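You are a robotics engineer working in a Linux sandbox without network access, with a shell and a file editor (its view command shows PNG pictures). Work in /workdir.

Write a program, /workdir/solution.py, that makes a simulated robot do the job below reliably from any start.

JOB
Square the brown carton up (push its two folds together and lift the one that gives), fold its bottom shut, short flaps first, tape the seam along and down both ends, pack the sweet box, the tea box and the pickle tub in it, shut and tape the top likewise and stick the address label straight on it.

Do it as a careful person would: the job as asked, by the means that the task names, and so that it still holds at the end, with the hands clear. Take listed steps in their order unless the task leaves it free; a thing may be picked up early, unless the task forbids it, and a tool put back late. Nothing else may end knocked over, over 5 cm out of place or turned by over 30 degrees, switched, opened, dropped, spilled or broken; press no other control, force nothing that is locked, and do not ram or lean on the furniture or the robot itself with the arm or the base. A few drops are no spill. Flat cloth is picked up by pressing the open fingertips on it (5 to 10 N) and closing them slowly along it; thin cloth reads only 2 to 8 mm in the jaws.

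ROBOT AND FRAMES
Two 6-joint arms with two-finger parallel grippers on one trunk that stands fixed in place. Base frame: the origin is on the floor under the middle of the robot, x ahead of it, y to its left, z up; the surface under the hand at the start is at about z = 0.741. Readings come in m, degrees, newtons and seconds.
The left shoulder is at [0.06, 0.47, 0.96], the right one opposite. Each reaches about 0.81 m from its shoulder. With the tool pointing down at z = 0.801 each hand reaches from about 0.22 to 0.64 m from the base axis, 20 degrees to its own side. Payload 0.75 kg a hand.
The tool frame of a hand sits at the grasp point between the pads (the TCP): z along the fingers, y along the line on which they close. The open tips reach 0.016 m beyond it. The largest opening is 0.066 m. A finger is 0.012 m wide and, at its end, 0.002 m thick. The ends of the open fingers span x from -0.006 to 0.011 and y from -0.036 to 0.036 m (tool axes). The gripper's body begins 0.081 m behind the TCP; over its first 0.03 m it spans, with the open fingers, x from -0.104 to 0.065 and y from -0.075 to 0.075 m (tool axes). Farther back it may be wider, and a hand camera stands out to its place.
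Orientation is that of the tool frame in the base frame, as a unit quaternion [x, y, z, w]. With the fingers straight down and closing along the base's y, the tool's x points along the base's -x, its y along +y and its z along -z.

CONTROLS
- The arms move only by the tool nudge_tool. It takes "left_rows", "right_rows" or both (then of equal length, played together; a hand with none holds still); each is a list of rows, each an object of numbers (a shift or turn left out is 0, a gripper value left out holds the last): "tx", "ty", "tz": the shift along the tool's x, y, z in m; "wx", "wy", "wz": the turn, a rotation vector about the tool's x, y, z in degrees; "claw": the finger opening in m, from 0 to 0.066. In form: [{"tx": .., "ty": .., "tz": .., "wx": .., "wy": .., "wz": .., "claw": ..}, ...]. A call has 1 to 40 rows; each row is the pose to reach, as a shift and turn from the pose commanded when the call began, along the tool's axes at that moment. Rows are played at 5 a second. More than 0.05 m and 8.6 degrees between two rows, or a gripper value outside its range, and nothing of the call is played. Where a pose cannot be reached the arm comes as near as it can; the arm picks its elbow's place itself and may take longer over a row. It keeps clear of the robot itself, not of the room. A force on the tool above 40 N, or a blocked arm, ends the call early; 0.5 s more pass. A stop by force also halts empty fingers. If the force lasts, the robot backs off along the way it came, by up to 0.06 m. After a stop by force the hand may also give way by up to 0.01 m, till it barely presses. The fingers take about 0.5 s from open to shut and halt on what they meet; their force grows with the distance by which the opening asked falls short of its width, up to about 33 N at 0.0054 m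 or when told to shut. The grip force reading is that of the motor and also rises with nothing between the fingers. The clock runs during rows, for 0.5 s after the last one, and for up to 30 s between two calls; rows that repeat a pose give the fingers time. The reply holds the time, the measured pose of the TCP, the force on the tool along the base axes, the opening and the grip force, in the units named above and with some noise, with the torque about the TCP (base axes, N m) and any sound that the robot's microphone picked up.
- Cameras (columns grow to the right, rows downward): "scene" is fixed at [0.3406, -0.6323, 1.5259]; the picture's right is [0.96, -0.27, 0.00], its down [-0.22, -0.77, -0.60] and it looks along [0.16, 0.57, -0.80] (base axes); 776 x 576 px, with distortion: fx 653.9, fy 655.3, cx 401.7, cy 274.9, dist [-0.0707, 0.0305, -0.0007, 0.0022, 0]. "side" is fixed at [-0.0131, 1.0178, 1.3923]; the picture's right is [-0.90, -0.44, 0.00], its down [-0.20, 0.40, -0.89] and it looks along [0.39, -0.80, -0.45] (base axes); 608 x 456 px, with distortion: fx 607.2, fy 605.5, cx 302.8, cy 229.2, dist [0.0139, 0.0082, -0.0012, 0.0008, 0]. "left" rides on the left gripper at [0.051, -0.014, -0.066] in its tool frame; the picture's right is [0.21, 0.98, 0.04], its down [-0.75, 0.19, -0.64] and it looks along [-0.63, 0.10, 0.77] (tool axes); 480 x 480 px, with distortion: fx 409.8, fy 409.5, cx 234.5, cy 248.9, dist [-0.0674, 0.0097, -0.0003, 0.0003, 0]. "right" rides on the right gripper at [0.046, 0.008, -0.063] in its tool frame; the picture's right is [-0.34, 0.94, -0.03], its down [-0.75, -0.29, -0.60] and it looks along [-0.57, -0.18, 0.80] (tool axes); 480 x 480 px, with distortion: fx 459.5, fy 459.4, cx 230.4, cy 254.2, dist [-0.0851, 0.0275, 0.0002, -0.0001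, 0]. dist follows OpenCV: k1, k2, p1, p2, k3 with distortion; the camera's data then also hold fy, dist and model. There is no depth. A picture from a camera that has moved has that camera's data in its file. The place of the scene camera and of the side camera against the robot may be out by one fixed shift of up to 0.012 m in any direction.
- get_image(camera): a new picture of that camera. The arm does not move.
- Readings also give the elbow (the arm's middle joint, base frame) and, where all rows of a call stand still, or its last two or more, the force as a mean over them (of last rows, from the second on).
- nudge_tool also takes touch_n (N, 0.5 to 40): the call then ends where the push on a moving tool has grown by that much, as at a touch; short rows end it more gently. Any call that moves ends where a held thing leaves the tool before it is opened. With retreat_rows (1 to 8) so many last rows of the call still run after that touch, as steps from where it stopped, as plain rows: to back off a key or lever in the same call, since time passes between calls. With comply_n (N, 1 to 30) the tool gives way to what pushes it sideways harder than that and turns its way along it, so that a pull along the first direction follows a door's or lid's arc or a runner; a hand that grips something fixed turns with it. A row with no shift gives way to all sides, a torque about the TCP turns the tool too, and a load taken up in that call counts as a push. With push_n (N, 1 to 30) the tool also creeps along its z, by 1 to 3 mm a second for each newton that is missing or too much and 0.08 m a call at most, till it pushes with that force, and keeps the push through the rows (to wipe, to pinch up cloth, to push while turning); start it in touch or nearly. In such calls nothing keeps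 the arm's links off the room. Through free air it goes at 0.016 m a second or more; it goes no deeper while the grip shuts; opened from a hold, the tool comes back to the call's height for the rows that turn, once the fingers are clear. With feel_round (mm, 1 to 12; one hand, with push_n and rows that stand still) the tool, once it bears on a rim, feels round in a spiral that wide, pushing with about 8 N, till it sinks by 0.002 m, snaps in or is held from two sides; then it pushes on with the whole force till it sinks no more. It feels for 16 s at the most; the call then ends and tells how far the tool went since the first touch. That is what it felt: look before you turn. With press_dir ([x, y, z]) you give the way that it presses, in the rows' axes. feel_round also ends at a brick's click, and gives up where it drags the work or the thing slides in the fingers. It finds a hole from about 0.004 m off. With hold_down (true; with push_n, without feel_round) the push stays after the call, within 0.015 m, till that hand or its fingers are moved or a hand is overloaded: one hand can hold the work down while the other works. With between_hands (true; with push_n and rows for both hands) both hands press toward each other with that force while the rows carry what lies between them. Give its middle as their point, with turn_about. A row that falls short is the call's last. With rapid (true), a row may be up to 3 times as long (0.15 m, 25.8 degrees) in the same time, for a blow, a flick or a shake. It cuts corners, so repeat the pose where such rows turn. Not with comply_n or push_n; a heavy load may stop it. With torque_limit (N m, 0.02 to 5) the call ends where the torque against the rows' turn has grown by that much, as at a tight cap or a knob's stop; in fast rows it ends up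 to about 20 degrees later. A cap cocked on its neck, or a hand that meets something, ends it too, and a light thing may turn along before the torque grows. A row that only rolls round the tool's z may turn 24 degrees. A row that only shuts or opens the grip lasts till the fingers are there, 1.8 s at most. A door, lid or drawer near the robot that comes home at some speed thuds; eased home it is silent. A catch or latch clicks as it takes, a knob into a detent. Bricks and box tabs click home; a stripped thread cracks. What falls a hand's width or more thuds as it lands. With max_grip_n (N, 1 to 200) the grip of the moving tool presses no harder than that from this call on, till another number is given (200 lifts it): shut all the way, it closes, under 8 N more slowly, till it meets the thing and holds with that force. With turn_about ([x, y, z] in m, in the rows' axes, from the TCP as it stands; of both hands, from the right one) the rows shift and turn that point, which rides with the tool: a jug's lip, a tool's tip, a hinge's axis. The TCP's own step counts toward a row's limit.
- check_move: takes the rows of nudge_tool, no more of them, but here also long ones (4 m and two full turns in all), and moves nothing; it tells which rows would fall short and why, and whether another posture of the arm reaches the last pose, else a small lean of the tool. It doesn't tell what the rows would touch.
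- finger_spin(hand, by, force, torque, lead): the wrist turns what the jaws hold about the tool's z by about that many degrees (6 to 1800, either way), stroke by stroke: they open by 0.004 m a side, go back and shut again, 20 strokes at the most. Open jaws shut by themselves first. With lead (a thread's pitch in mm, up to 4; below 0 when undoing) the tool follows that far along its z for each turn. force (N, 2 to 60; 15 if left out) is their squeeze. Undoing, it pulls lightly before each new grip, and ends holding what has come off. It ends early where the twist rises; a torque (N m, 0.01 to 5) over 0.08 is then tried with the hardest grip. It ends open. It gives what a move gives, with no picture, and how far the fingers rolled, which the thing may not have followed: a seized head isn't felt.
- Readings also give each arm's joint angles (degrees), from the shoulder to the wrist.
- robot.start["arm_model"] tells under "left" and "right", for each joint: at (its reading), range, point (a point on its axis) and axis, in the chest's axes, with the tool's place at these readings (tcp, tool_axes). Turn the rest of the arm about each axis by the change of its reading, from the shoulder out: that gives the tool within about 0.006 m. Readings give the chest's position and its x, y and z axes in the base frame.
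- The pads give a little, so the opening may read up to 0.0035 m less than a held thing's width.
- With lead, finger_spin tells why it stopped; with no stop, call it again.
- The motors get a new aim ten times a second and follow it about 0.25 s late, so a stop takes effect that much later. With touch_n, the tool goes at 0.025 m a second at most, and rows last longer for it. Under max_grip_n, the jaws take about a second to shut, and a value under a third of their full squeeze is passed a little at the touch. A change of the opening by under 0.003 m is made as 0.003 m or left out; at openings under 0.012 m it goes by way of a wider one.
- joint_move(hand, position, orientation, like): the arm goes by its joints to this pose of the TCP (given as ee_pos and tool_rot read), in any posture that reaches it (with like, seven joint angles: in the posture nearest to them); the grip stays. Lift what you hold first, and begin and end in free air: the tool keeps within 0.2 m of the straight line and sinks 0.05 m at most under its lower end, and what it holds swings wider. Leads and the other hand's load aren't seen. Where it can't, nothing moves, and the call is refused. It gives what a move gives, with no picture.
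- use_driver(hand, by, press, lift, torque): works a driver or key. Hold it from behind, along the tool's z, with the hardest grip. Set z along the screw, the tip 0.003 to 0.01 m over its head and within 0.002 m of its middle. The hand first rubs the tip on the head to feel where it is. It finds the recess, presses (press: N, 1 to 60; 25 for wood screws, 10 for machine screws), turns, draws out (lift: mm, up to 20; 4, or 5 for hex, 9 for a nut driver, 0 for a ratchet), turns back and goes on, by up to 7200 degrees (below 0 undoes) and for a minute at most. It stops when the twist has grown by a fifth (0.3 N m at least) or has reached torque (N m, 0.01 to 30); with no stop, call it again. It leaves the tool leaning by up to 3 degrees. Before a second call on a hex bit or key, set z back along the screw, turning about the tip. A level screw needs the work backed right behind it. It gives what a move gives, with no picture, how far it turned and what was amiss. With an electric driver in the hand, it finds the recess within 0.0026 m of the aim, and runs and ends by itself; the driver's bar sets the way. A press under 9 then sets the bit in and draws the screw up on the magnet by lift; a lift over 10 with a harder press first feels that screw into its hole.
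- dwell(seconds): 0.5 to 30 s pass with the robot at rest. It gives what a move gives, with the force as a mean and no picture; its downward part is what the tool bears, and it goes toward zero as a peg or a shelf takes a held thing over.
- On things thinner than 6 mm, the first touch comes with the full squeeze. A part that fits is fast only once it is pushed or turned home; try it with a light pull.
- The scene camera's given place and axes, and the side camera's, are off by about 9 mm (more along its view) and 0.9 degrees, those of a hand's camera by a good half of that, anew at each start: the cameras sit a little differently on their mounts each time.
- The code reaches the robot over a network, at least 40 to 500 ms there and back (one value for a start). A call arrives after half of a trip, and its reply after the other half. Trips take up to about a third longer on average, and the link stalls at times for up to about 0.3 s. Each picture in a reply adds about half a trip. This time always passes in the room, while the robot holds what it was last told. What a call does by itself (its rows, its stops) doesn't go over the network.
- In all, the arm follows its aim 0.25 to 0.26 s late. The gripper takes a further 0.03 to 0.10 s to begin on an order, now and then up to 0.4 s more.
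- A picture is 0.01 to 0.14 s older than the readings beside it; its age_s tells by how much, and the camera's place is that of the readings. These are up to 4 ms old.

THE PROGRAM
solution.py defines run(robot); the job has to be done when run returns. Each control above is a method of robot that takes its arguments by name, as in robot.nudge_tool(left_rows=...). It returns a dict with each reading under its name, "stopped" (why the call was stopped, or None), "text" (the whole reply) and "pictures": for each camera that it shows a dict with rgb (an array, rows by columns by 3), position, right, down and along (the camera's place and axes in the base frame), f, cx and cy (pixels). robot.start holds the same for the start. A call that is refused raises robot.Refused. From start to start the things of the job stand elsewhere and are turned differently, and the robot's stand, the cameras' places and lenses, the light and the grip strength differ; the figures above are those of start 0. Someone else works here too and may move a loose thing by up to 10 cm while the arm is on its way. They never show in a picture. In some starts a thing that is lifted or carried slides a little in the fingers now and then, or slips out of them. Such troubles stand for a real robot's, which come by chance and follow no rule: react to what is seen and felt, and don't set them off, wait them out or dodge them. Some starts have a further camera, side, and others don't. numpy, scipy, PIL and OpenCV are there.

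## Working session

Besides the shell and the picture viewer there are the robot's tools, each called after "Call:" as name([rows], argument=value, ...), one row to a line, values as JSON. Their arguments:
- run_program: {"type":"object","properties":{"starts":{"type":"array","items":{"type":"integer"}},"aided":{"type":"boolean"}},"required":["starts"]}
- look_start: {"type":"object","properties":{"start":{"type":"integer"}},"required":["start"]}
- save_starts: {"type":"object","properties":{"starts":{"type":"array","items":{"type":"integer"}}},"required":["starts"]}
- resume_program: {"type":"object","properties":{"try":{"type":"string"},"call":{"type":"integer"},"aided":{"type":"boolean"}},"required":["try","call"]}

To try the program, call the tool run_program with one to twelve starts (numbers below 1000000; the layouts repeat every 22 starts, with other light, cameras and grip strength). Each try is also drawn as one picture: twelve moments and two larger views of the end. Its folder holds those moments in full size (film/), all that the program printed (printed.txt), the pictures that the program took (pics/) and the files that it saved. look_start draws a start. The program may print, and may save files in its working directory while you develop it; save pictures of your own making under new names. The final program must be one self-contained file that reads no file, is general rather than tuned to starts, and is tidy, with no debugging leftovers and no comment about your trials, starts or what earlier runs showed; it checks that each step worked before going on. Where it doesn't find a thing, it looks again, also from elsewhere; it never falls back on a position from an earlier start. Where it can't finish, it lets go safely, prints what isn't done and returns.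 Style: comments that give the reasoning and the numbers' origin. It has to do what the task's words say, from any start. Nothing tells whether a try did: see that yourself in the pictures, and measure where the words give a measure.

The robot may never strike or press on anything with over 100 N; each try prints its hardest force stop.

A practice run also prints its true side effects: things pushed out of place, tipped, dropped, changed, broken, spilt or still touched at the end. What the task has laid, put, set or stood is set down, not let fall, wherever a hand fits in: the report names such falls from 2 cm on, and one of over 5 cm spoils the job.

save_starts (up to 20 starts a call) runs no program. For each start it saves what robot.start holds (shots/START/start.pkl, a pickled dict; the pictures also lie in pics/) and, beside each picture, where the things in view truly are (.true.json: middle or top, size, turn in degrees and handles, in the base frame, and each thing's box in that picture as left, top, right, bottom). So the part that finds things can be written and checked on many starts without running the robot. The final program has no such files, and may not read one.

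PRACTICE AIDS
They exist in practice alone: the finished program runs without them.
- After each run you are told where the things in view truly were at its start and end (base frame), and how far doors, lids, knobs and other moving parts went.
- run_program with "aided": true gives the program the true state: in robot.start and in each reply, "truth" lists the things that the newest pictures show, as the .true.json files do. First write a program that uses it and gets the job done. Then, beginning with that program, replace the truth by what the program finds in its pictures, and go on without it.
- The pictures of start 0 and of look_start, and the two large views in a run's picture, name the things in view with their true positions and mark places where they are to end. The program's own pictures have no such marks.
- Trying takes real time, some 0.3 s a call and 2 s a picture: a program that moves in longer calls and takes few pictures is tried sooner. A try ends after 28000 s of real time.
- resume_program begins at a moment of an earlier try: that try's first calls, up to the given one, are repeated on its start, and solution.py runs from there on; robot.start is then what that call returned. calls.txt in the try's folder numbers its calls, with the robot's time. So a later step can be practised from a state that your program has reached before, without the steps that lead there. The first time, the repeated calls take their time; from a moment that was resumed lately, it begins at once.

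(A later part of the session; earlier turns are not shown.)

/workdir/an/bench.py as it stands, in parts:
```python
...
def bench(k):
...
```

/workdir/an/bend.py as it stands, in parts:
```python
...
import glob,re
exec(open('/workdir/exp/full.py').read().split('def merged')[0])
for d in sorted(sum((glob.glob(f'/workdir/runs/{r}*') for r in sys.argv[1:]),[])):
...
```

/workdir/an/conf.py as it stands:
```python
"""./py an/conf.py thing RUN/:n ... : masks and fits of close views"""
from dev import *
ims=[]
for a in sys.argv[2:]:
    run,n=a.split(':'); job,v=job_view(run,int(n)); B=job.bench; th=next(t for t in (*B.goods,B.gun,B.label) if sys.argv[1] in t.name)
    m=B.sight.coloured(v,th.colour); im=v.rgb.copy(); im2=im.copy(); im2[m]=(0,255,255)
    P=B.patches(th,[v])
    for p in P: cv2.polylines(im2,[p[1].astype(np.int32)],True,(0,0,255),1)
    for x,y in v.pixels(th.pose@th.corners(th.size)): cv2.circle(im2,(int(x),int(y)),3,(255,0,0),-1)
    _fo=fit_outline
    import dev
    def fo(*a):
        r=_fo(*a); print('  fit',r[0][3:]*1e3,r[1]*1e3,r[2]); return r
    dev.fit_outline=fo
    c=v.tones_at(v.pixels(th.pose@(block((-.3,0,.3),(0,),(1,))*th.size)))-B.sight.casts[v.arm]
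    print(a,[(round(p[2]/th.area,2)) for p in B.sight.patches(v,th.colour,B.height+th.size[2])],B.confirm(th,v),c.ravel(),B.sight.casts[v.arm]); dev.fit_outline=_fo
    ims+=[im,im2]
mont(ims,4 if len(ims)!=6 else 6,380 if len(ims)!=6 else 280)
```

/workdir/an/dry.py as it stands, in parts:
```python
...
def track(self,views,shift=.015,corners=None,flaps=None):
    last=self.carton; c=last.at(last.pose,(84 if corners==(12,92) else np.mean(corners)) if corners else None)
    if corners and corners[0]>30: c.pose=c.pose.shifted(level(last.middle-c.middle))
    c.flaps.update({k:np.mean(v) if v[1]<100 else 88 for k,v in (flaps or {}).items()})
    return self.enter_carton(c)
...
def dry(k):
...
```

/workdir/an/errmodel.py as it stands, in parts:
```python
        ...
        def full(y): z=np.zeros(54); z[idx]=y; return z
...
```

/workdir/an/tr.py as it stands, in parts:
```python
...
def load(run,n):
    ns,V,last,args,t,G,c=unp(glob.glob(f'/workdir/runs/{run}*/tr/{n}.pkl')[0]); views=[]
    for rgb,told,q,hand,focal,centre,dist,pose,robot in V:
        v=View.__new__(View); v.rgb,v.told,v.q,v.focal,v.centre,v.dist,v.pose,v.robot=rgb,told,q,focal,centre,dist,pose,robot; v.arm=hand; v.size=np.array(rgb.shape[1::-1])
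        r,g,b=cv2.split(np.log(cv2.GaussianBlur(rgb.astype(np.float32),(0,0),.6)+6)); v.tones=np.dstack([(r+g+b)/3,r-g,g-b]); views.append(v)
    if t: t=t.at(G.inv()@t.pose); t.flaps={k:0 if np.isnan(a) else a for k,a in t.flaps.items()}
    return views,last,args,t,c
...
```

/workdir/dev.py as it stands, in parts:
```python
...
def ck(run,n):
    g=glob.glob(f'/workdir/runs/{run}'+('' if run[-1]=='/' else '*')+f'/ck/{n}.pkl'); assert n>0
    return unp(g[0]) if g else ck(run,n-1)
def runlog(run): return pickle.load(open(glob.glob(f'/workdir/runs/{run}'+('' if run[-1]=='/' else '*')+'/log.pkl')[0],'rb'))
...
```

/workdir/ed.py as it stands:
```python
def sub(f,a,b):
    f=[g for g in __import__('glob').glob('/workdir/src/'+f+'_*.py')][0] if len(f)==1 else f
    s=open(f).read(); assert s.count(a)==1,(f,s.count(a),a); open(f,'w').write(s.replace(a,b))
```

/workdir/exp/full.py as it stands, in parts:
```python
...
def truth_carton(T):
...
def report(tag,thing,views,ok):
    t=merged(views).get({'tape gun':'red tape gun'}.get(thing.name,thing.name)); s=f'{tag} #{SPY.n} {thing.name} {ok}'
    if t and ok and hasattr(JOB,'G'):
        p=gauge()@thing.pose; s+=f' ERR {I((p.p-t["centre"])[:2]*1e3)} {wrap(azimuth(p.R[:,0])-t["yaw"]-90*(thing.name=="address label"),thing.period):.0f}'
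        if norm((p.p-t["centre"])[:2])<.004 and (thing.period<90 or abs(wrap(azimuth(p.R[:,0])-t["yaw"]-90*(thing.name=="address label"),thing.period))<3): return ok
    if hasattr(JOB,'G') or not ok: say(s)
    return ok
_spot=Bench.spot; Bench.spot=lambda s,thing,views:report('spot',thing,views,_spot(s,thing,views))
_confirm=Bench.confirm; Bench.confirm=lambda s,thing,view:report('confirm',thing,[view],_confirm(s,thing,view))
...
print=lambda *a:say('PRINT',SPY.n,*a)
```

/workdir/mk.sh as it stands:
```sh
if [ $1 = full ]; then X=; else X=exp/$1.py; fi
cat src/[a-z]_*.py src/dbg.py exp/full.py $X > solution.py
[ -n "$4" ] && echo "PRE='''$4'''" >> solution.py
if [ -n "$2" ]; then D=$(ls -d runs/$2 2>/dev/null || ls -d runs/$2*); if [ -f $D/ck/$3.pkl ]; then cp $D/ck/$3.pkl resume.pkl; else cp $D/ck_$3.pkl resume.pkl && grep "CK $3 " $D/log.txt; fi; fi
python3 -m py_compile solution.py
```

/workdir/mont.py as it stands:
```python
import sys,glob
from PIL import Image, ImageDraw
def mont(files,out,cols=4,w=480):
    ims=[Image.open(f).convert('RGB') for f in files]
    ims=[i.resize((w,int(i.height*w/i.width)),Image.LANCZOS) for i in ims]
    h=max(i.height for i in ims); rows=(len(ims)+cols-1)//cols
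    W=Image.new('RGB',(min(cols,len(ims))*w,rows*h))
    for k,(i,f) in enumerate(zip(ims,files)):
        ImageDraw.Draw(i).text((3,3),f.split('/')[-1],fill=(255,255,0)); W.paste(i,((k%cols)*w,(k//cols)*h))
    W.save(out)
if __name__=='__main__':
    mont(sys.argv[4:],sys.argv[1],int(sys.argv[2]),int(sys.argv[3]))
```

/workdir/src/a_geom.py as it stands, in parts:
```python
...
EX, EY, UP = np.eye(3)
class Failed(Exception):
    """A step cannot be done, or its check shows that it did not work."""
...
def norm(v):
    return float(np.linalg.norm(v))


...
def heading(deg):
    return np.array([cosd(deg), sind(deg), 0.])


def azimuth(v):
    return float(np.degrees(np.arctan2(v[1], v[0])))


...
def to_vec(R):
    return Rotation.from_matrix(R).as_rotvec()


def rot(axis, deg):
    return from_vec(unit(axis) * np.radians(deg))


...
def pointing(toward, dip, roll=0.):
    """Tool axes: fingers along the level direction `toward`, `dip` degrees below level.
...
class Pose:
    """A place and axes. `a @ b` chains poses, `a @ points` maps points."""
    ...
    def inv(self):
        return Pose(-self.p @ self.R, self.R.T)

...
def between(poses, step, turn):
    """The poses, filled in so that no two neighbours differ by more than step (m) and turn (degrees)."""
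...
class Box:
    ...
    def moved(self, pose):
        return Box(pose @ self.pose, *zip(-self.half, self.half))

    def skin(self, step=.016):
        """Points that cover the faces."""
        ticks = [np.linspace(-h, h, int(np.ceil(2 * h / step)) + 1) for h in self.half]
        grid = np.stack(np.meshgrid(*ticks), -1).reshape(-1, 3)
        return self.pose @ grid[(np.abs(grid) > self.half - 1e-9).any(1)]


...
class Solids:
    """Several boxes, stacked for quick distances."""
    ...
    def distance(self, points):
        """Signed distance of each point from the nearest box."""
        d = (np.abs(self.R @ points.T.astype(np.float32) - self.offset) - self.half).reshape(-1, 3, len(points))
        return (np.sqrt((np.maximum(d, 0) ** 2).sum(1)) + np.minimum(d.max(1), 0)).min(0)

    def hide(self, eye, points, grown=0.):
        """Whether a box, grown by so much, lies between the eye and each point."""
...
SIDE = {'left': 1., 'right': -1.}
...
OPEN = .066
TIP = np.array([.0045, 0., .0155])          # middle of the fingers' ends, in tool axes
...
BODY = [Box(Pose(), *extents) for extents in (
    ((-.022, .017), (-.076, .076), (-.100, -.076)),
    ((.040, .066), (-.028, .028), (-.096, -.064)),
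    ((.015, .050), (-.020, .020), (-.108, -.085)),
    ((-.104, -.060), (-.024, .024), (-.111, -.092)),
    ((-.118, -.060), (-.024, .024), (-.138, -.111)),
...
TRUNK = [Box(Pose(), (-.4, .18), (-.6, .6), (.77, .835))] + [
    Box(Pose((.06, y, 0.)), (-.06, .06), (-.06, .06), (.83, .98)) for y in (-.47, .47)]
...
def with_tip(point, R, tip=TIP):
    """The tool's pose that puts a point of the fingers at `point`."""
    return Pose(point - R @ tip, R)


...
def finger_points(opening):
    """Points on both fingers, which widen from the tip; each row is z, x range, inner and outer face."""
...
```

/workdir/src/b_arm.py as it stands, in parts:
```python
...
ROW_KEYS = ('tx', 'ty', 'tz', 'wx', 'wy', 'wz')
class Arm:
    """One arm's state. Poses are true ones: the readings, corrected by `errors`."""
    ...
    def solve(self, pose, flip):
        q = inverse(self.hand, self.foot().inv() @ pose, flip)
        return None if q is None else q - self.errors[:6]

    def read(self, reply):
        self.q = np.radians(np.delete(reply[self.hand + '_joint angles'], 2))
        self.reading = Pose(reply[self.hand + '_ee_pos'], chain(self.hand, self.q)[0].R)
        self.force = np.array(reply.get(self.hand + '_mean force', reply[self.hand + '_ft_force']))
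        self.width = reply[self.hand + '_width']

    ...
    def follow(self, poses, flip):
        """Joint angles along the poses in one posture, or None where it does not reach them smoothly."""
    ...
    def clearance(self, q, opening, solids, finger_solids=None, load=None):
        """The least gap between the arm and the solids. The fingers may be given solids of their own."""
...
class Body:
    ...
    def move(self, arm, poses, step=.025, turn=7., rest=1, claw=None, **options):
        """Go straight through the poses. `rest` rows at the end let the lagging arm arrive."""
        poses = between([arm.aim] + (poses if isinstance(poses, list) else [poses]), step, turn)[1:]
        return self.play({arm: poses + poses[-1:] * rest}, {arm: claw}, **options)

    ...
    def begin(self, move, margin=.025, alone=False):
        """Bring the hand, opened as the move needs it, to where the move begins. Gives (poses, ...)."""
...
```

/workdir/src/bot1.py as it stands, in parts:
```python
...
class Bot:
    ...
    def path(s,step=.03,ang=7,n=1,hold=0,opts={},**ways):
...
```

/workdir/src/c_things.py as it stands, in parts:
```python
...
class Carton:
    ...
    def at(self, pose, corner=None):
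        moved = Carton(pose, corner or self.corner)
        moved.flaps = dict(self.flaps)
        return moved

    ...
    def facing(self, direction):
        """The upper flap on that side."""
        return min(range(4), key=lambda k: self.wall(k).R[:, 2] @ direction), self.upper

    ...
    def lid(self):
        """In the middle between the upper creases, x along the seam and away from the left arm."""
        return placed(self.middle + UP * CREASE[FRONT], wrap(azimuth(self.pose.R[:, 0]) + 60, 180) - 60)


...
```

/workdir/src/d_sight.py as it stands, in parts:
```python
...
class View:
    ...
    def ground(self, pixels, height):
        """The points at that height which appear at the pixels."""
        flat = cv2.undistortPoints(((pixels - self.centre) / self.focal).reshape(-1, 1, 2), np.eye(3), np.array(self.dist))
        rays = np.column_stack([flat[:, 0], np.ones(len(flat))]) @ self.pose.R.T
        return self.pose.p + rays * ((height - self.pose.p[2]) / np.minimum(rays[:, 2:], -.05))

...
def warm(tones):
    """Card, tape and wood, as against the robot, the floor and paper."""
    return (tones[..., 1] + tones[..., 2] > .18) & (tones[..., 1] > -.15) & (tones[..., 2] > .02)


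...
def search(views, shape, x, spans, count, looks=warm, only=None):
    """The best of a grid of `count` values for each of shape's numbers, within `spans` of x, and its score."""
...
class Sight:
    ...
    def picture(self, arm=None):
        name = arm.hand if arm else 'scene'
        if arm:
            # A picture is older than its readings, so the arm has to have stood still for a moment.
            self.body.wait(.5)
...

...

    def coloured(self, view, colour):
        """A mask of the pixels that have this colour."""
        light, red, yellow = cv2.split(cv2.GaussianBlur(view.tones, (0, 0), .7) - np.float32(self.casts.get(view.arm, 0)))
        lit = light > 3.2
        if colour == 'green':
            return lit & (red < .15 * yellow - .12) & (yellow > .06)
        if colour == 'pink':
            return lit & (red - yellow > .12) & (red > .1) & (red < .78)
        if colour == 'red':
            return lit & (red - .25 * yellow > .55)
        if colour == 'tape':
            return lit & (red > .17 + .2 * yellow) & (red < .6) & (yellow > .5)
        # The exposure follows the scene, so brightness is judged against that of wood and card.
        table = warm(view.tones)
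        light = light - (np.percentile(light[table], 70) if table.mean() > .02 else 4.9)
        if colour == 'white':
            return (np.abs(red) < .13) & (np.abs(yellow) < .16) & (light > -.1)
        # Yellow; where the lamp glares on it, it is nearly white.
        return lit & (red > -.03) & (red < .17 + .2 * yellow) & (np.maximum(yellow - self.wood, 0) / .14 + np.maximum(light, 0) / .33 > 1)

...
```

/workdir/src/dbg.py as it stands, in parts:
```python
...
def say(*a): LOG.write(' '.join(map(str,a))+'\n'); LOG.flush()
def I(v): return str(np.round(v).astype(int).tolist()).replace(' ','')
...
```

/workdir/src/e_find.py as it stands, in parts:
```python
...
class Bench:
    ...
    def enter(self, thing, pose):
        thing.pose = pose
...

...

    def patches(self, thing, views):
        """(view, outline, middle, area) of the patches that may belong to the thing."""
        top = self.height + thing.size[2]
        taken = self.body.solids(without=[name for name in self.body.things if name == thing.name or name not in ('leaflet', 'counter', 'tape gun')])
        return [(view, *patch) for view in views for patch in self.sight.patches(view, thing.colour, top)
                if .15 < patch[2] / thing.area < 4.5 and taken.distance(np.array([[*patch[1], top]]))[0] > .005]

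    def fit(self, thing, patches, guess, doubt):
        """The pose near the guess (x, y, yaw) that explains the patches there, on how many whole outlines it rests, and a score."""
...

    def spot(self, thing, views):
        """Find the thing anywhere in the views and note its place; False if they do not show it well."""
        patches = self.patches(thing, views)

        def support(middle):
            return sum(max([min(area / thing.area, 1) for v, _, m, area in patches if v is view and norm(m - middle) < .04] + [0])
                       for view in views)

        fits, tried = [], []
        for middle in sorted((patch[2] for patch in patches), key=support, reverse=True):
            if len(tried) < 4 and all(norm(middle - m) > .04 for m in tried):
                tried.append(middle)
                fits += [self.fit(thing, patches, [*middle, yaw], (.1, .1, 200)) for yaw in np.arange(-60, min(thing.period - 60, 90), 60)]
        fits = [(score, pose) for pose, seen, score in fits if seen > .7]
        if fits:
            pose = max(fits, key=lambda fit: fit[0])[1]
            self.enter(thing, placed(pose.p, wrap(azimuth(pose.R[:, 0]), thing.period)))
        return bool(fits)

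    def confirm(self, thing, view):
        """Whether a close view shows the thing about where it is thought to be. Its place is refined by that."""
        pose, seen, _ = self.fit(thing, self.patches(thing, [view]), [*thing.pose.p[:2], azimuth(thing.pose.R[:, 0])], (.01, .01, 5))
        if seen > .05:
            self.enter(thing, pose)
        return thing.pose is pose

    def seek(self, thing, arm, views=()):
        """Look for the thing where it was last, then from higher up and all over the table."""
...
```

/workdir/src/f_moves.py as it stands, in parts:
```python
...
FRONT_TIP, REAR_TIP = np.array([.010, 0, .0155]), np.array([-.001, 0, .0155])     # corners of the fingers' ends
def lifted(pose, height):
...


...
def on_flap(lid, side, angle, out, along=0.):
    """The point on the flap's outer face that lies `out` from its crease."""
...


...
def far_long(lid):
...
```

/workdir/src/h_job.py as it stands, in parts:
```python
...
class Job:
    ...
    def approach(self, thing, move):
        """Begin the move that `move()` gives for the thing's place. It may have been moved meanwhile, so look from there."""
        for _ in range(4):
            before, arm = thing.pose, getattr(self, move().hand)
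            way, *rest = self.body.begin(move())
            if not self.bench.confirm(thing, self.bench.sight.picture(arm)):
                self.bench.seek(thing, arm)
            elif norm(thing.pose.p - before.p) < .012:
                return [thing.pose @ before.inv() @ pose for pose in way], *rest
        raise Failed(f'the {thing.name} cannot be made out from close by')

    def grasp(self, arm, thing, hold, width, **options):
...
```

```bash
cd /workdir && cat > /tmp/e.py <<'E'
from ed import sub
s=open('/workdir/src/d_sight.py').read()
sub('d',s[s.index('    def coloured(self'):],'''    def coloured(self, view, colour, bar):
        """A mask of the pixels that have this colour. Glare pales things and they tint what is near, so there are two bars, 0 and 1."""
        light, red, yellow = cv2.split(cv2.GaussianBlur(view.tones, (0, 0), .7) - np.float32(self.casts.get(view.arm, 0)))
        lit = light > 3.2
        if colour == 'green':
            return lit & (.15 * yellow - red > (.12, .28)[bar]) & (yellow > .06)
        if colour == 'pink':
            return lit & (red - yellow > (.3, .12)[bar]) & (red > .1) & (red < .78)
        if colour == 'red':
            return lit & (red - .25 * yellow > (.55, .42)[bar])
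        # The exposure follows the scene, so brightness is judged against that of wood and card.
        table = warm(view.tones)
        light = light - (np.percentile(light[table], 70) if table.mean() > .02 else 4.9)
        if colour == 'white':
            return (np.hypot(red / .13, yellow / .16) < (1.2, 1.7)[bar]) & (light > (-.1, .15)[bar])
        # Yellow; where the lamp glares on it, it is nearly white.
        return lit & (red > -.03) & (red < .17 + .2 * yellow) & (np.maximum(yellow - self.wood, 0) / .14 + np.maximum(light, 0) / .33 > (1, 1.8)[bar])

    def patches(self, view, colour, bar, height):
        """For each patch of that colour: its outline in pixels, and the middle and area that it has if it lies at that height."""
        mask = cv2.morphologyEx(self.coloured(view, colour, bar).astype(np.uint8), cv2.MORPH_CLOSE, np.ones((3, 3)))
        mask = cv2.morphologyEx(mask, cv2.MORPH_OPEN, np.ones((3, 3)))
        for contour in filter(lambda c: cv2.contourArea(c) > 60, cv2.findContours(mask, cv2.RETR_EXTERNAL, cv2.CHAIN_APPROX_NONE)[0]):
            # The dark fingers can take on any colour.
            contour = contour[~view.robot.hide(view.pose.p, view.ground(contour[:, 0].astype(float), height), -.001)]
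            if len(contour) > 20:
                pixels = cv2.convexHull(contour)[:, 0].astype(float)
                shape = cv2.moments(view.ground(pixels, height)[:, :2].astype(np.float32) * 1e3)
                if shape['m00'] > 0:
                    yield pixels, np.array([shape['m10'], shape['m01']]) / shape['m00'] / 1e3, shape['m00'] / 1e6
''')
sub('d','(np.hypot(red / .13, yellow / .16) < (1.2, 1.7)[bar])','(np.maximum(np.abs(red) / .13, np.abs(yellow) / .16) < (1, 1.4)[bar])')
sub('e','def patches(self, thing, views):','def patches(self, thing, views, bar):')
sub('e','self.sight.patches(view, thing.colour, top)','self.sight.patches(view, thing.colour, bar, top)')
sub('e','''    def spot(self, thing, views):
        """Find the thing anywhere in the views and note its place; False if they do not show it well."""
        patches = self.patches(thing, views)
''','''    def spot(self, thing, views, bar=0):
        """Find the thing anywhere in the views and note its place; False if they do not show it well."""
        patches = self.patches(thing, views, bar)
''')
sub('e','''        return bool(fits)
''','''        return bool(fits) or not bar and self.spot(thing, views, 1)
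''')
sub('e','''        pose, seen, _ = self.fit(thing, self.patches(thing, [view]), [*thing.pose.p[:2], azimuth(thing.pose.R[:, 0])], (.01, .01, 5))
        if seen > .05:
            self.enter(thing, pose)
        return thing.pose is pose
''','''        for bar in (0, 1):
            pose, seen, _ = self.fit(thing, self.patches(thing, [view], bar), [*thing.pose.p[:2], azimuth(thing.pose.R[:, 0])], (.01, .01, 5))
            if seen > .05:
                self.enter(thing, pose)
                return True
        return False
''')
sub('h','''        for _ in range(4):
            before, arm = thing.pose, getattr(self, move().hand)
            way, *rest = self.body.begin(move())
            if not self.bench.confirm(thing, self.bench.sight.picture(arm)):
                self.bench.seek(thing, arm)
            elif norm(thing.pose.p - before.p) < .012:
                return [thing.pose @ before.inv() @ pose for pose in way], *rest
        raise Failed(f'the {thing.name} cannot be made out from close by')
''','''        stayed = False
        for _ in range(5):
            before, arm = thing.pose, getattr(self, move().hand)
            way, *rest = self.body.begin(move())
            sure = self.bench.confirm(thing, self.bench.sight.picture(arm)) or stayed
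            if not sure:
                self.bench.seek(thing, arm)
            stayed = norm(thing.pose.p - before.p) < .012
            if sure and stayed:
                return [thing.pose @ before.inv() @ pose for pose in way], *rest
        raise Failed(f'the {thing.name} is not where it seems to be')
''')
sub('/workdir/exp/full.py',"Bench.spot=lambda s,thing,views:report('spot',thing,views,_spot(s,thing,views))","Bench.spot=lambda s,thing,views,bar=0:_spot(s,thing,views,1) if bar else report('spot',thing,views,_spot(s,thing,views))")
sub('/workdir/an/conf.py','coloured(v,th.colour)','coloured(v,th.colour,0)')
sub('/workdir/an/conf.py','B.patches(th,[v])','B.patches(th,[v],0)')
sub('/workdir/an/conf.py','patches(v,th.colour,B','patches(v,th.colour,0,B')
sub('/workdir/an/dry.py','{k:np.mean(v) if v[1]<100 else 88 for','{k:v[0] for')
E
./py /tmp/e.py; ./py an/conf.py sweet 070_start26/:65 070_start35/:352 | cut -c1-80; ./py an/calls.py 070_start24/ 176 181; grep -v REFUSED runs/070_start24/log.txt | tail -9 | cut -c1-200; ./py an/calls.py 070_start31/ 62 69 sweet
```

```text
  fit [99.19 53.25 34.64] [0.39] [0.57]
070_start26/:65 [0.0, 1.01] True [ 4.71  0.48 -0.19  4.7   0.48 -0.2   4.85  0.4
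  fit [101.12  54.85  35.5 ] [1.33] [0.8]
070_start35/:352 [1.08] True [ 5.29  0.29 -0.13  5.11  0.45 -0.22  4.94  0.52 -0
176 j l0 [312,440,1150] F[3,0,2] w66 C[410,-199,748] y-77 t0 w18 [0,0,0,0]  
177 n r4 [292,-348,997] F[4,0,2] w40 C[410,-199,748] y-77 t0 w18 [0,0,0,0]  
178 j r0 [394,-559,893] F[2,0,3] w40 C[410,-199,748] y-77 t0 w18 [0,0,0,0]  
179 j r0 [304,-364,851] F[-2,2,3] w40 C[410,-199,748] y-77 t0 w18 [0,0,0,0]  
180 n r6 [305,-364,831] F[-1,1,3] w40 C[410,-199,748] y-77 t0 w18 [0,0,0,0]  
181 n r4 [306,-365,830] F[-1,0,1] w0 C[410,-199,748] y-77 t0 w18 [0,0,0,0]  
-- opening the carton
track #135 v3 1s share 0.82 moved [1,-4,0] -1 corner 2 flaps [] | ERR [0,0,0] -0.0 true corner 2 tilt 0 flaps []
track #155 v3 1s share 0.79 moved [1,-6,0] -1 corner 2 flaps [] | ERR [0,0,0] 0.0 true corner 2 tilt 0 flaps []
track #175 v3 1s share 0.73 moved [3,6,20] 0 corner 18 flaps [] | ERR [0,0,-1] 0.0 true corner 18 tilt 0 flaps []
== CK s4 #175 t=336.4
-- squaring it up
TEXT 180 ["right hand out of reach, approached as far as the arm can: row 2 (row 2: the arm would meet the robot's body; short by 0.019 m and 0.0 degrees)"]
EXC 181 Failed('the jaws missed the flap') square | ["raise Failed('the jaws missed the flap')"] 
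real 443
62 g left C[508,-109,735] y-87 t0 w? [?,0,?,0] sweet[395,140,751] y94 t0  
63 j l0 [392,192,819] F[2,0,1] w66 C[508,-109,735] y-87 t0 w2 [0,0,0,0] sweet[395,140,751] y94 t0  
64 d C[508,-109,735] y-87 t0 w2 [0,0,0,0] sweet[395,140,751] y94 t0  
65 g left C[508,-109,735] y-87 t0 w2 [0,0,0,0] sweet[395,140,751] y94 t0  
66 n l4 [395,146,785] F[-3,4,2] w66 C[508,-109,735] y-87 t0 w2 [0,0,0,0] sweet[378,80,751] y95 t0  
67 n l2 [398,143,785] F[-3,3,1] w66 C[508,-109,735] y-87 t0 w2 [0,0,0,0] sweet[378,80,751] y95 t0  
68 n l4 [401,137,767] F[-8,10,24] w66 C[508,-109,735] y-87 t0 w2 [0,0,0,0] sweet[380,76,750] y94 t0  
69 n l4 [403,135,770] F[0,1,-1] w66 C[508,-109,735] y-87 t0 w2 [0,0,0,0] sweet[381,74,751] y94 t0  
```

```bash
cd /workdir && cat > /tmp/t.py <<'E'
from dev import *
import re
for f in sorted(glob.glob('/workdir/runs/0[3-7]*/log.txt')):
    for m in re.finditer(r"TEXT (\d+) .*?(left|right) hand out of reach(.*)",open(f).read()):
        run=f.split('/')[-2]+'/'; L={e['n']:e for e in runlog(run)}; a=Arm(m[2]); r=L[int(m[1])]['reply']; a.read(r); P=a.pose; S=Solids(TRUNK)
        parts=[x.skin(.004) for x in BODY]+[finger_points(round(a.width,3)),]
        d=[(S.distance(P@p).min(),j,I(p[S.distance(P@p).argmin()]*1e3),I((P@p)[S.distance(P@p).argmin()]*1e3)) for j,p in enumerate(parts)]
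        print(run,m[1],'stopped=',r.get('stopped'),m[3][36:130],'|',[(round(x[0]*1e3),)+x[1:] for x in sorted(d)[:2]],[k for k in r if not k.startswith(('left_','right_','chest'))])
E
./py /tmp/t.py; sed -n '192,207p' src/a_geom.py; grep -h "^TEXT" runs/0[5-7]*/log.txt | grep -v "heard\|stopped in row" | sed 's/[0-9.]\+/N/g' | cut -c1-200 | sort | uniq -c | sort -rn | head
```

```text
070_start24/ 180 stopped= None row 2 (row 2: the arm would meet the robot's body; short by 0.019 m and 0.0 degrees)"] | [(16, 4, '[-118,24,-138]', '[136,-440,909]'), (25, 0, '[-22,76,-100]', '[205,-459,818]')] ['stopped', 'text', 'time', 'right hand out of reach, approached as far as the arm can', "right joints allow a turn about the tool's z of", 'truth', 'pictures']

# The gripper's body in tool axes, measured in pictures: rail, camera, its bracket, the housing on
# the other side (two steps), its bracket, motor, wrist.
BODY = [Box(Pose(), *extents) for extents in (
    ((-.022, .017), (-.076, .076), (-.100, -.076)),
    ((.040, .066), (-.028, .028), (-.096, -.064)),
    ((.015, .050), (-.020, .020), (-.108, -.085)),
    ((-.104, -.060), (-.024, .024), (-.111, -.092)),
    ((-.118, -.060), (-.024, .024), (-.138, -.111)),
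    ((-.062, -.020), (-.015, .015), (-.138, -.110)),
    ((-.040, .020), (-.036, .036), (-.138, -.100)),
    ((-.030, .030), (-.040, .040), (-.225, -.138)))]
# A finger as three steps: x range, thickness, z range.
FINGER = (((-.008, .014), .010, (-.003, .016)), ((-.015, .018), .018, (-.021, -.003)), ((-.023, .021), .026, (-.076, -.021)))
TRUNK = [Box(Pose(), (-.4, .18), (-.6, .6), (.77, .835))] + [
    Box(Pose((.06, y, 0.)), (-.06, .06), (-.06, .06), (.83, .98)) for y in (-.47, .47)]
      1 TEXT N ["right hand out of reach, approached as far as the arm can: row N (row N: the arm would meet the robot's body; short by N m and N degrees)"]
```

```bash
cd /workdir && cat > exp/e40.py <<'E'
def main(job):
    b=job.body; rng=np.random.default_rng(1); out=[]; S=Solids(TRUNK)
    while len(out)<160:
        a=b.arms[len(out)%4>0]; s=SIDE[a.hand]
        p=np.array([rng.uniform(.2,.34),s*rng.uniform(.1,.7),rng.uniform(.77,.82)]); R=pointing(heading(rng.uniform(-70,70)),rng.uniform(25,80),rng.choice([0,90,-90,180]))
        d=UP if rng.random()<.5 else EX; poses=[Pose(p+d*k*.003,R) for k in range(36,-1,-1)]
        way=[a.pose,lifted(poses[0],.08),*poses]; path=a.follow(between(way,.03,8),False)
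        if path is None or a.clearance(path[-1],OPEN,S)>0 or a.clearance(a.solve(poses[0],False),OPEN,S)<.035: continue
        rows=[dict(zip(ROW_KEYS,[*x.p.tolist(),*np.degrees(to_vec(x.R)).tolist()])) for x in (a.reading.inv()@w for w in way[1:])]
        r=SPY.r.check_move(**{a.hand+'_rows':rows}); out.append((a.hand,[(w.p,w.R) for w in way[1:]],r['text']))
    pickle.dump(out,open('cm.pkl','wb')); say(out[0][2][:900]); say(list(r))
E
sh mk.sh e40
```

```text
(no output)
```

Call:
run_program(starts=[0], aided=true)

```text
start 0: the program ran to its end; ended at 30 s after 160 calls; force stops 0; side effects: none; picture: runs/071_start0/film.png
truly, at the start (base frame, m): brown carton middle [0.477, -0.1, 0.743], turned -93.0 degrees; sweet box middle [0.367, 0.255, 0.76], turned -28.0 degrees; brown carton inside top [0.432, -0.098, 0.82], turned -93.0 degrees; tea box middle [0.37, 0.083, 0.762], turned 177.0 degrees; pickle tub middle [0.48, 0.294, 0.761], turned -135.0 degrees; address label middle [0.605, 0.148, 0.816], turned -93.0 degrees; brown carton left bottom flap middle [0.394, -0.066, 0.75], turned to 0.0 degrees (shut 90.0, open 0.0); brown carton front bottom flap middle [0.388, -0.096, 0.743], turned to 0.0 degrees (shut 90.0, open 0.0); brown carton back bottom flap middle [0.38, -0.245, 0.752], turned to 0.0 degrees (shut 90.0, open 0.0); brown carton left wall middle [0.478, -0.07, 0.75], turned to 2.0 degrees (shut 90.0, open 0.0); brown carton right bottom flap middle [0.383, -0.276, 0.746], turned to -0.0 degrees (shut 90.0, open 0.0); brown carton back wall middle [0.469, -0.25, 0.752], turned to 178.0 degrees (shut 90.0, open 0.0); brown carton right wall middle [0.467, -0.28, 0.746], turned to 2.0 degrees (shut 90.0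, open 0.0); brown carton left top flap middle [0.563, -0.075, 0.75], turned to 0.0 degrees (shut 90.0, open 0.0); brown carton front top flap middle [0.566, -0.105, 0.743], turned to 0.0 degrees (shut 90.0, open 0.0); brown carton back top flap middle [0.558, -0.255, 0.752], turned to 0.0 degrees (shut 90.0, open 0.0)
truly, at the end (base frame, m): brown carton middle [0.477, -0.1, 0.743], turned -93.0 degrees; sweet box middle [0.367, 0.255, 0.76], turned -28.0 degrees; brown carton inside top [0.432, -0.098, 0.82], turned -93.0 degrees; tea box middle [0.37, 0.083, 0.762], turned 177.0 degrees; pickle tub middle [0.48, 0.294, 0.761], turned -135.0 degrees; address label middle [0.605, 0.148, 0.816], turned -93.0 degrees; brown carton left bottom flap middle [0.394, -0.066, 0.75], turned to 0.0 degrees (shut 90.0, open 0.0); brown carton front bottom flap middle [0.388, -0.096, 0.743], turned to 0.0 degrees (shut 90.0, open 0.0); brown carton back bottom flap middle [0.38, -0.245, 0.752], turned to 0.0 degrees (shut 90.0, open 0.0); brown carton left wall middle [0.478, -0.07, 0.75], turned to 2.0 degrees (shut 90.0, open 0.0); brown carton right bottom flap middle [0.383, -0.276, 0.746], turned to -0.0 degrees (shut 90.0, open 0.0); brown carton back wall middle [0.469, -0.25, 0.752], turned to 178.0 degrees (shut 90.0, open 0.0); brown carton right wall middle [0.467, -0.28, 0.746], turned to 2.0 degrees (shut 90.0, open 0.0); brown carton left top flap middle [0.563, -0.075, 0.75], turned to 0.0 degrees (shut 90.0, open 0.0); brown carton front top flap middle [0.566, -0.105, 0.743], turned to 0.0 degrees (shut 90.0, open 0.0); brown carton back top flap middle [0.558, -0.255, 0.752], turned to 0.0 degrees (shut 90.0, open 0.0)
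truly, parts that move: brown carton left bottom flap turns from 90 (shut) to 0 (open) degrees: 0 at the start, 0 to 0 on the way, 0 at the end; brown carton front bottom flap turns from 90 (shut) to 0 (open) degrees: 0 at the start, 0 to 0 on the way, 0 at the end; brown carton back bottom flap turns from 90 (shut) to 0 (open) degrees: 0 at the start, 0 to 0 on the way, 0 at the end; brown carton left wall turns from 90 (shut) to 0 (open) degrees: 2 at the start, 2 to 2 on the way, 2 at the end; brown carton right bottom flap turns from 90 (shut) to 0 (open) degrees: -0 at the start, -0 to -0 on the way, -0 at the end; brown carton back wall turns from 90 (shut) to 0 (open) degrees: 178 at the start, 178 to 178 on the way, 178 at the end; brown carton right wall turns from 90 (shut) to 0 (open) degrees: 2 at the start, 2 to 2 on the way, 2 at the end; brown carton left top flap turns from 90 (shut) to 0 (open) degrees: 0 at the start, 0 to 0 on the way, 0 at the end
```

```bash
cd /workdir && cat runs/071*/log.txt
```

```text
every row is in reach
['stopped', 'text', 'right hand would fall short', 'truth', 'pictures']
real 35
```

```bash
cd /workdir && cat > /tmp/t.py <<'E'
from dev import *
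import re
O=pickle.load(open(glob.glob('/workdir/runs/071*/cm.pkl')[0],'rb')); print(next(t for _,_,t in O if 'meet' in t)[:500])
res=[]
for hand,W,t in O:
    a=Arm(hand); m=re.search(r'rows? (\d+)',t); P=Pose(*W[int(m[1])-1 if m else -1])
    if m and 'meet' not in t: continue
    parts=[x.skin(.004) for x in BODY]+[finger_points(OPEN),]
    d=min((Solids([T]).distance(P@p).min(),k,j,I((P@p)[Solids([T]).distance(P@p).argmin()]*1e3)) for j,p in enumerate(parts) for k,T in enumerate(TRUNK))
    res.append((d[1]>0,d[2],round(d[0]*1e3),bool(m),d[3]))
for key,g in itertools.groupby(sorted(res),lambda r:r[:2]):
    g=list(g); print(key,' '.join(f"{r[2]}{'' if r[3] else '*'}" for r in g),[r[4] for r in g if r[2]>15])
E
./py /tmp/t.py
```

```text
right hand would fall short: row 35, 36, 37, 38 (row 35: the arm would meet the robot's body; short by 0.005 m and 0.0 degrees; no clear posture reaches the last pose from here; it does with the tool turned by [-9.0, 12.0, 0.0] degrees about the base axes)
(False, 0) -15 -13 -13 -13 -11 -11 -9* -9 -8* -8* -8 -7 -7 -6 -6 -6 -4 -3* -3* -3 -3 -3 -2 -1* -1* 0 1 2 4 []
(False, 1) -26 -21 -19 -18 -18 -16* -15 -15 -15 -15 -14 -13* -13 -13 -11 -11 -9* -9* -8* -8 -7 -6* -6 -6 -6 -6 -6 -5* -5 -4* -4* -4* -4* -4* -4* -4 -3* -3* -2* -2* -1* -1* -1* -1* -1 []
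(False, 3) -13 -13 -12 -11 -9 -9 -9 -7 -7 -7 -4 -4 -4 -3 -1* 0 []
(False, 4) -28 -27 -23 -21 -20 -18 -18 -18 -17* -17 -16* -15 -14 -13 -10* -9 -8 -7 -5* -5 -4* -3* -2 []
(False, 7) -11 []
(False, 8) -9 -8 -8 -8 -8 -7 -7 -7 -7 -7 -7 -6 -6 -6 -6 -6 -6 -6 -5 -5 -5 -5 -5 -5 -4 -4 -4 -4 -4 -3 -3 -3 -2* -1* -1 -1 0 2 3 3 3 4 4 5 []
(True, 4) 11 []
(True, 7) -13 []
```

```bash
cd /workdir; ./py an/calls.py 070_start5/ 410 438 top | grep -v " [dgj] "; ./py an/near.py 070_start5/ 437 left right; grep "track" runs/070_start5/log.txt | tail -3; ./py an/calls.py 070_start29/ 500 506 top both
```

```text
412 n l4 [334,88,1033] F[2,-2,-2] w36 C[381,-105,792] y156 t90 w88 [100,100,-46,?]  
416 n l5 [392,80,865] F[-4,4,2] w36 C[381,-105,792] y156 t90 w88 [100,100,-46,-46]  
417 n l2 [392,80,865] F[-2,2,1] w36 C[381,-105,792] y156 t90 w88 [100,100,-46,-46]  
418 n l4 [391,77,866] F[-4,2,3] w2 C[381,-105,792] y155 t90 w88 [100,100,-46,-40]  
419 n l20 [378,44,870] F[0,-2,-1] w2 C[384,-108,792] y156 t90 w? [94,100,-46,28]  
420 n l4 [378,44,870] F[1,-4,-2] w24 C[384,-108,792] y156 t90 w? [94,100,-46,16]  
421 n l4 [323,54,890] F[1,-4,-4] w24 C[384,-109,792] y157 t90 w? [94,100,-46,7]  
422 n l4 [323,55,891] F[1,-3,-3] w0 C[384,-109,792] y157 t90 w? [94,100,-46,7]  
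426 n l18 [347,2,841] F[-4,0,10] w0 r18 [389,-50,833] F[0,7,1] w65 C[373,-92,792] y152 t90 w88 [92,99,-46,90]  
427 n l2 [347,2,839] F[-2,-4,13] w0 C[373,-92,792] y152 t90 w88 [92,99,-46,90]  
428 n r7 [380,-73,946] F[0,1,-4] w66 C[373,-92,792] y152 t90 w? [92,99,-46,90]  
434 n r4 [320,-147,1021] F[1,4,-1] w0 C[373,-92,792] y152 t90 w? [91,99,-46,90]  
438 n l29 [359,13,837] F[-1,1,4] w0 r29 [417,-43,888] F[3,2,1] w0 C[410,-68,792] y166 t90 w88 [90,102,38,90]  stopped in row 28 (right hand): the force on the tool passed its limit
437 left corner 88 tip [-68,-2,-4] aim [-73,19,-28] z [53,3,-85] F [0,-6,14] | -1 flapB 8 [12,6,6] [-80,3,1] ; 1 flapR 8 [10,2,16] [-73,0,-6] ; 1 flapR 9 [10,-2,16] [-73,-4,-6] ; 4 flapB 9 [-2,0,14] [-64,-2,1]
437 right corner 88 tip [1,-155,44] aim [2,-154,44] z [-21,79,-57] F [-2,-4,2] | 
track #392 v3 0s share 0.47 moved [3,0,0] 1 corner 90 flaps [1,-4,-46,-46] | ERR [0,1,-1] 0.6 true corner 88 tilt 0 flaps [-0,-1,-46,-46]
track #411 v2 0s share 0.38 moved [2,4,-4] 2 corner 90 flaps [-39,-49] | ERR [3,4,-4] 2.4 true corner 88 tilt 0 flaps [nan,-46]
track #433 v2 0s share 0.58 moved [-4,10,1] -6 corner 90 flaps [-46] | ERR [3,2,-3] 0.0 true corner 88 tilt 0 flaps [-46]
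500 j l0 [321,-26,853] F[-5,10,24] w0 r0 [269,-203,898] F[1,1,3] w0 C[339,-143,797] y156 t90 w? [90,90,-44,90]  
501 n l29 [321,-26,853] F[-5,6,25] w0 r29 [323,-80,853] F[-9,-13,20] w0 C[339,-143,797] y157 t90 w? [90,90,90,90]  
502 n l0 [321,-26,853] F[-4,7,23] w0 r2 [323,-80,852] F[-9,-13,27] w0 C[339,-143,797] y157 t90 w? [90,90,90,90]  
503 n l12 [312,-47,853] F[0,1,4] w48 r0 [323,-80,853] F[-2,-4,4] w0 C[339,-143,797] y156 t90 w? [90,90,90,90]  stopped in row 12 (left hand): the force on the tool passed its limit 
504 n l0 [312,-47,855] F[0,-1,5] w48 r6 [316,-117,920] F[4,4,-2] w0 C[339,-143,797] y156 t90 w? [90,90,88,88]  
505 n l0 [312,-47,855] F[-1,-2,4] w48 r4 [316,-117,921] F[4,4,-1] w66 C[339,-143,797] y156 t90 w? [90,90,88,88]  
506 j l0 [312,-47,855] F[1,-1,4] w48 r0 [284,-206,1034] F[4,3,2] w66 C[339,-143,797] y156 t90 w? [90,90,88,88]  
```

```bash
cd /workdir && cat > an/wring.py <<'E'
from dev import *
import glob,re
exec(open('/workdir/exp/full.py').read().split('def merged')[0])
for d in sorted(sum((glob.glob(f'/workdir/runs/{r}*') for r in sys.argv[1:]),[])):
    run=d.split('/')[-1]+'/'; txt=open(d+'/log.txt').read(); L=None
    for k in (6,14):
        m=re.search(rf'CK s{k} #(\d+)',txt)
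        if not m: continue
        L=L or {e['n']:e for e in runlog(run)}; n0=int(m[1])
        rows=lambda n,h:L[n]['kw'].get(h+'_rows',[]) if n in L else []
        def st(n):
            job=ck(run,n)[2]; T={}
            for j in range(n-30,n+1):
                if j in L: T.update({t['name']:t for t in L[j]['reply']['truth'] if j==n or 'wall' in t['name']})
            now={t['name']:t for t in L[n]['reply']['truth']}
            t=truth_carton(now) or truth_carton(T); c=t.at(job.G.inv()@t.pose); l=job.body.left
            return c.flaps[c.facing(c.lid.R[:,1])],c.lid.inv()@(l.pose@FRONT_TIP)*1e3,c.lid,c.lid.inv()@(job.body.right.pose@TIP)*1e3
        g=next((n for n in range(n0,n0+70) if rows(n,'left') and rows(n,'left')[0].get('claw')==.024),None)
        if not g: continue
        f=next(n for n in range(g,g+20) if len(rows(n,'left'))>9 and rows(n,'right')); e=next((n for n in range(f,f+30) if rows(n,'left') and rows(n,'left')[-1].get('claw')==.048),None)
        a,b=st(g-3)[2],st(f+1)[2]
        print(run[:-1],'BT'[k>6],'flap %.0f>%.0f>%.0f'%(st(g-3)[0],st(g-1)[0],st(g+1)[0]),'tip',I(st(f+1)[1]),'moved',I(a.inv()@b.p*1e3),round(azimuth((a.inv()@b).R[:,0])),'end',e and I(st(e)[1]),'r',e and I(st(e)[3]))
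E
./py an/wring.py 068 069 070
```

```text
068_start1 B flap -0>28>22 tip [-74,28,1] moved [-1,-3,0] 0 end [-74,3,2] r [-41,-22,5]
068_start1 T flap -44>28>7 tip [-74,34,1] moved [-3,-2,0] 2 end [-73,9,1] r [-40,-18,5]
069_start10 B flap -6>28>22 tip [-71,29,2] moved [2,-1,0] 2 end [-71,5,2] r [-37,-23,5]
069_start10 T flap -45>28>7 tip [-73,32,2] moved [-1,-3,0] 2 end [-72,10,2] r [-39,-17,4]
069_start6 B flap -5>28>23 tip [-72,23,3] moved [-1,2,0] -1 end [-70,0,3] r [-40,-22,5]
069_start6 T flap -45>28>7 tip [-75,24,3] moved [1,0,0] -1 end [-74,2,3] r [-40,-14,5]
070_start11 B flap -1>29>23 tip [-76,22,3] moved [-2,0,0] 0 end [-75,-2,3] r [-42,-22,6]
070_start29 B flap -3>29>24 tip [-74,27,1] moved [0,-3,0] 0 end [-73,2,2] r [-39,-23,4]
070_start29 T flap -45>29>17 tip [-70,28,1] moved [-2,-2,0] 2 end [-70,5,2] r [-42,-20,5]
070_start31 B flap -4>28>23 tip [-75,26,2] moved [-1,-2,0] 0 end [-73,2,2] r [-40,-24,9]
070_start31 T flap -43>28>8 tip [-75,28,2] moved [-1,-3,0] 2 end [-73,7,2] r [-40,-19,7]
070_start34 B flap -2>28>22 tip [-75,24,2] moved [0,0,0] 0 end [-73,-2,2] r [-40,-24,7]
070_start34 T flap -44>28>8 tip [-74,26,2] moved [-1,-2,0] 1 end [-73,4,2] r [-39,-22,6]
070_start35 B flap -3>28>22 tip [-76,26,1] moved [0,-1,0] 0 end [-74,2,2] r [-41,-24,7]
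070_start5 B flap -4>28>23 tip [-74,26,2] moved [0,-2,0] 0 end [-72,3,2] r [-39,-23,7]
070_start5 T flap -46>28>7 tip [-73,-2,-7] moved [-8,9,0] -3 end None r None
```

```bash
cd /workdir && cat > /tmp/t.py <<'E'
from dev import *
lid=Pose(); hold=far_long(lid).options[0][1][-1]; toward=np.sign(hold.R[1,1])
L=[]
for opening,tilt in((0,0),(.024,10),(.048,10),(.048,0)):
    P=with_tip(hold@FRONT_TIP,rot(EX,-tilt)@hold.R,FRONT_TIP+EY*toward*opening/2); L.append((P,opening))
pts=np.concatenate([P@np.concatenate([x.skin(.005) for x in BODY]+[finger_points(o)]) for P,o in L])
for along in(-.04,-.03):
  for dip in(62,52):
    for roll in(0,180):
        print(along,dip,roll,[round(1e3*Solids([b.moved(with_tip(on_flap(lid,-EY,90,.06,along),pointing(heading(90+s),dip,roll))) for b in BODY]).distance(pts).min()) for s in(0,12,24,36)])
E
./py /tmp/t.py; ls runs/070_start11/p | awk -F_ '$1>335 && $1<395' | tr '\n' ' '; grep -n "CK s7" runs/070_start11/log.txt; cat an/roller.py | head -20
```

```text
-0.04 62 0 [-11, -8, 4, 8]
-0.04 62 180 [-13, -13, -13, -13]
-0.04 52 0 [-6, 7, 21, 25]
-0.04 52 180 [-13, -13, -13, -13]
-0.03 62 0 [-8, 0, 10, 13]
-0.03 62 180 [-13, -13, -13, -13]
-0.03 52 0 [-3, 10, 25, 30]
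-0.03 52 180 [-13, -13, -12, -13]
337_right.png 338_scene.png 342_right.png 382_left.png 386_right.png 387_scene.png 390_left.png 393_right.png 31:== CK s7 #338 t=593.6
"""roller in lid axes: ./py an/roller.py RUN a b"""
from dev import *
run,a,b=sys.argv[1],int(sys.argv[2]),int(sys.argv[3]); L={e['n']:e for e in runlog(run)}
for n in range(a,b+1):
    if L[n]['kind']=='get_image' or 'right_rows' not in L[n]['kw']: continue
    _,_,job=ck(run,n); lid=job.bench.carton.lid; R=job.right; g=R.pose@GUN_HOLD.inv(); ga=R.aim@GUN_HOLD.inv(); T={t['name']:t for t in L[n]['reply'].get('truth') or []}
    sl=lambda g:round(np.degrees(np.arctan2(*((lid.R.T@g.R[:,0])[[2,0]]*[-1,1]))))
    t=T.get('red tape gun'); c=T.get('brown carton')
    print(n,'roller',I(lid.inv()@g@ROLLER*1e3),sl(g),'aim',I(lid.inv()@ga@ROLLER*1e3),sl(ga),'F',I(lid.R.T@R.force),'true-pred',t and I(lid.R.T@(job.G.inv()@np.array(t['centre'])-g@[0,0,.029])*1e3),c and I(np.array(c['centre'])*1e3),L[n]['reply'].get('heard') or '')
```

```bash
cd /workdir && ./py an/roller.py 070_start11/ 345 362; python3 mont.py v/a.png 3 480 runs/070_start11/p/393_right.png runs/070_start11/p/557_right.png runs/070_start11/p/387_scene.png
```

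```text
345 roller [377,-503,-150] 0 aim [377,-503,-148] 0 F [-3,0,4] true-pred [-1,1,1] [335,-130,869] 
346 roller [377,-503,-150] 0 aim [377,-503,-148] 0 F [-3,0,2] true-pred [-1,1,1] [335,-130,869] 
347 roller [377,-502,-150] 0 aim [377,-503,-148] 0 F [-2,1,0] true-pred [-1,0,1] [335,-130,869] 
348 roller [356,-513,-91] 1 aim [358,-513,-88] 0 F [3,-2,-8] true-pred [-1,1,1] [335,-130,869] 
351 roller [132,-7,-54] 108 aim [133,-6,-52] 108 F [10,10,-2] true-pred [-2,1,2] [335,-130,869] 
352 roller [132,-8,-54] 108 aim [133,-6,-52] 108 F [0,0,-8] true-pred [-2,0,3] [335,-130,869] 
353 roller [109,0,-47] 109 aim [74,9,-43] 111 F [15,8,-3] true-pred [1,0,2] [335,-130,869] rip
354 roller [109,1,-4] 108 aim [73,11,3] 111 F [7,-1,-8] true-pred [1,0,2] [335,-130,869] rip
355 roller [107,1,29] 91 aim [109,1,30] 90 F [7,10,0] true-pred [-4,0,-1] [335,-130,869] 
356 roller [27,4,16] 86 aim [21,-3,-3] 87 F [4,5,6] true-pred [-3,0,-1] [335,-130,869] rip, rip
357 roller [33,1,15] 86 aim [40,-9,-8] 85 F [-1,2,6] true-pred [-4,0,-1] [335,-130,869] 
362 roller [-100,0,13] 44 aim [-110,-7,-8] 46 F [3,-3,3] true-pred [-2,-3,0] [334,-131,869] rip, rip, rip, rip, rip
```

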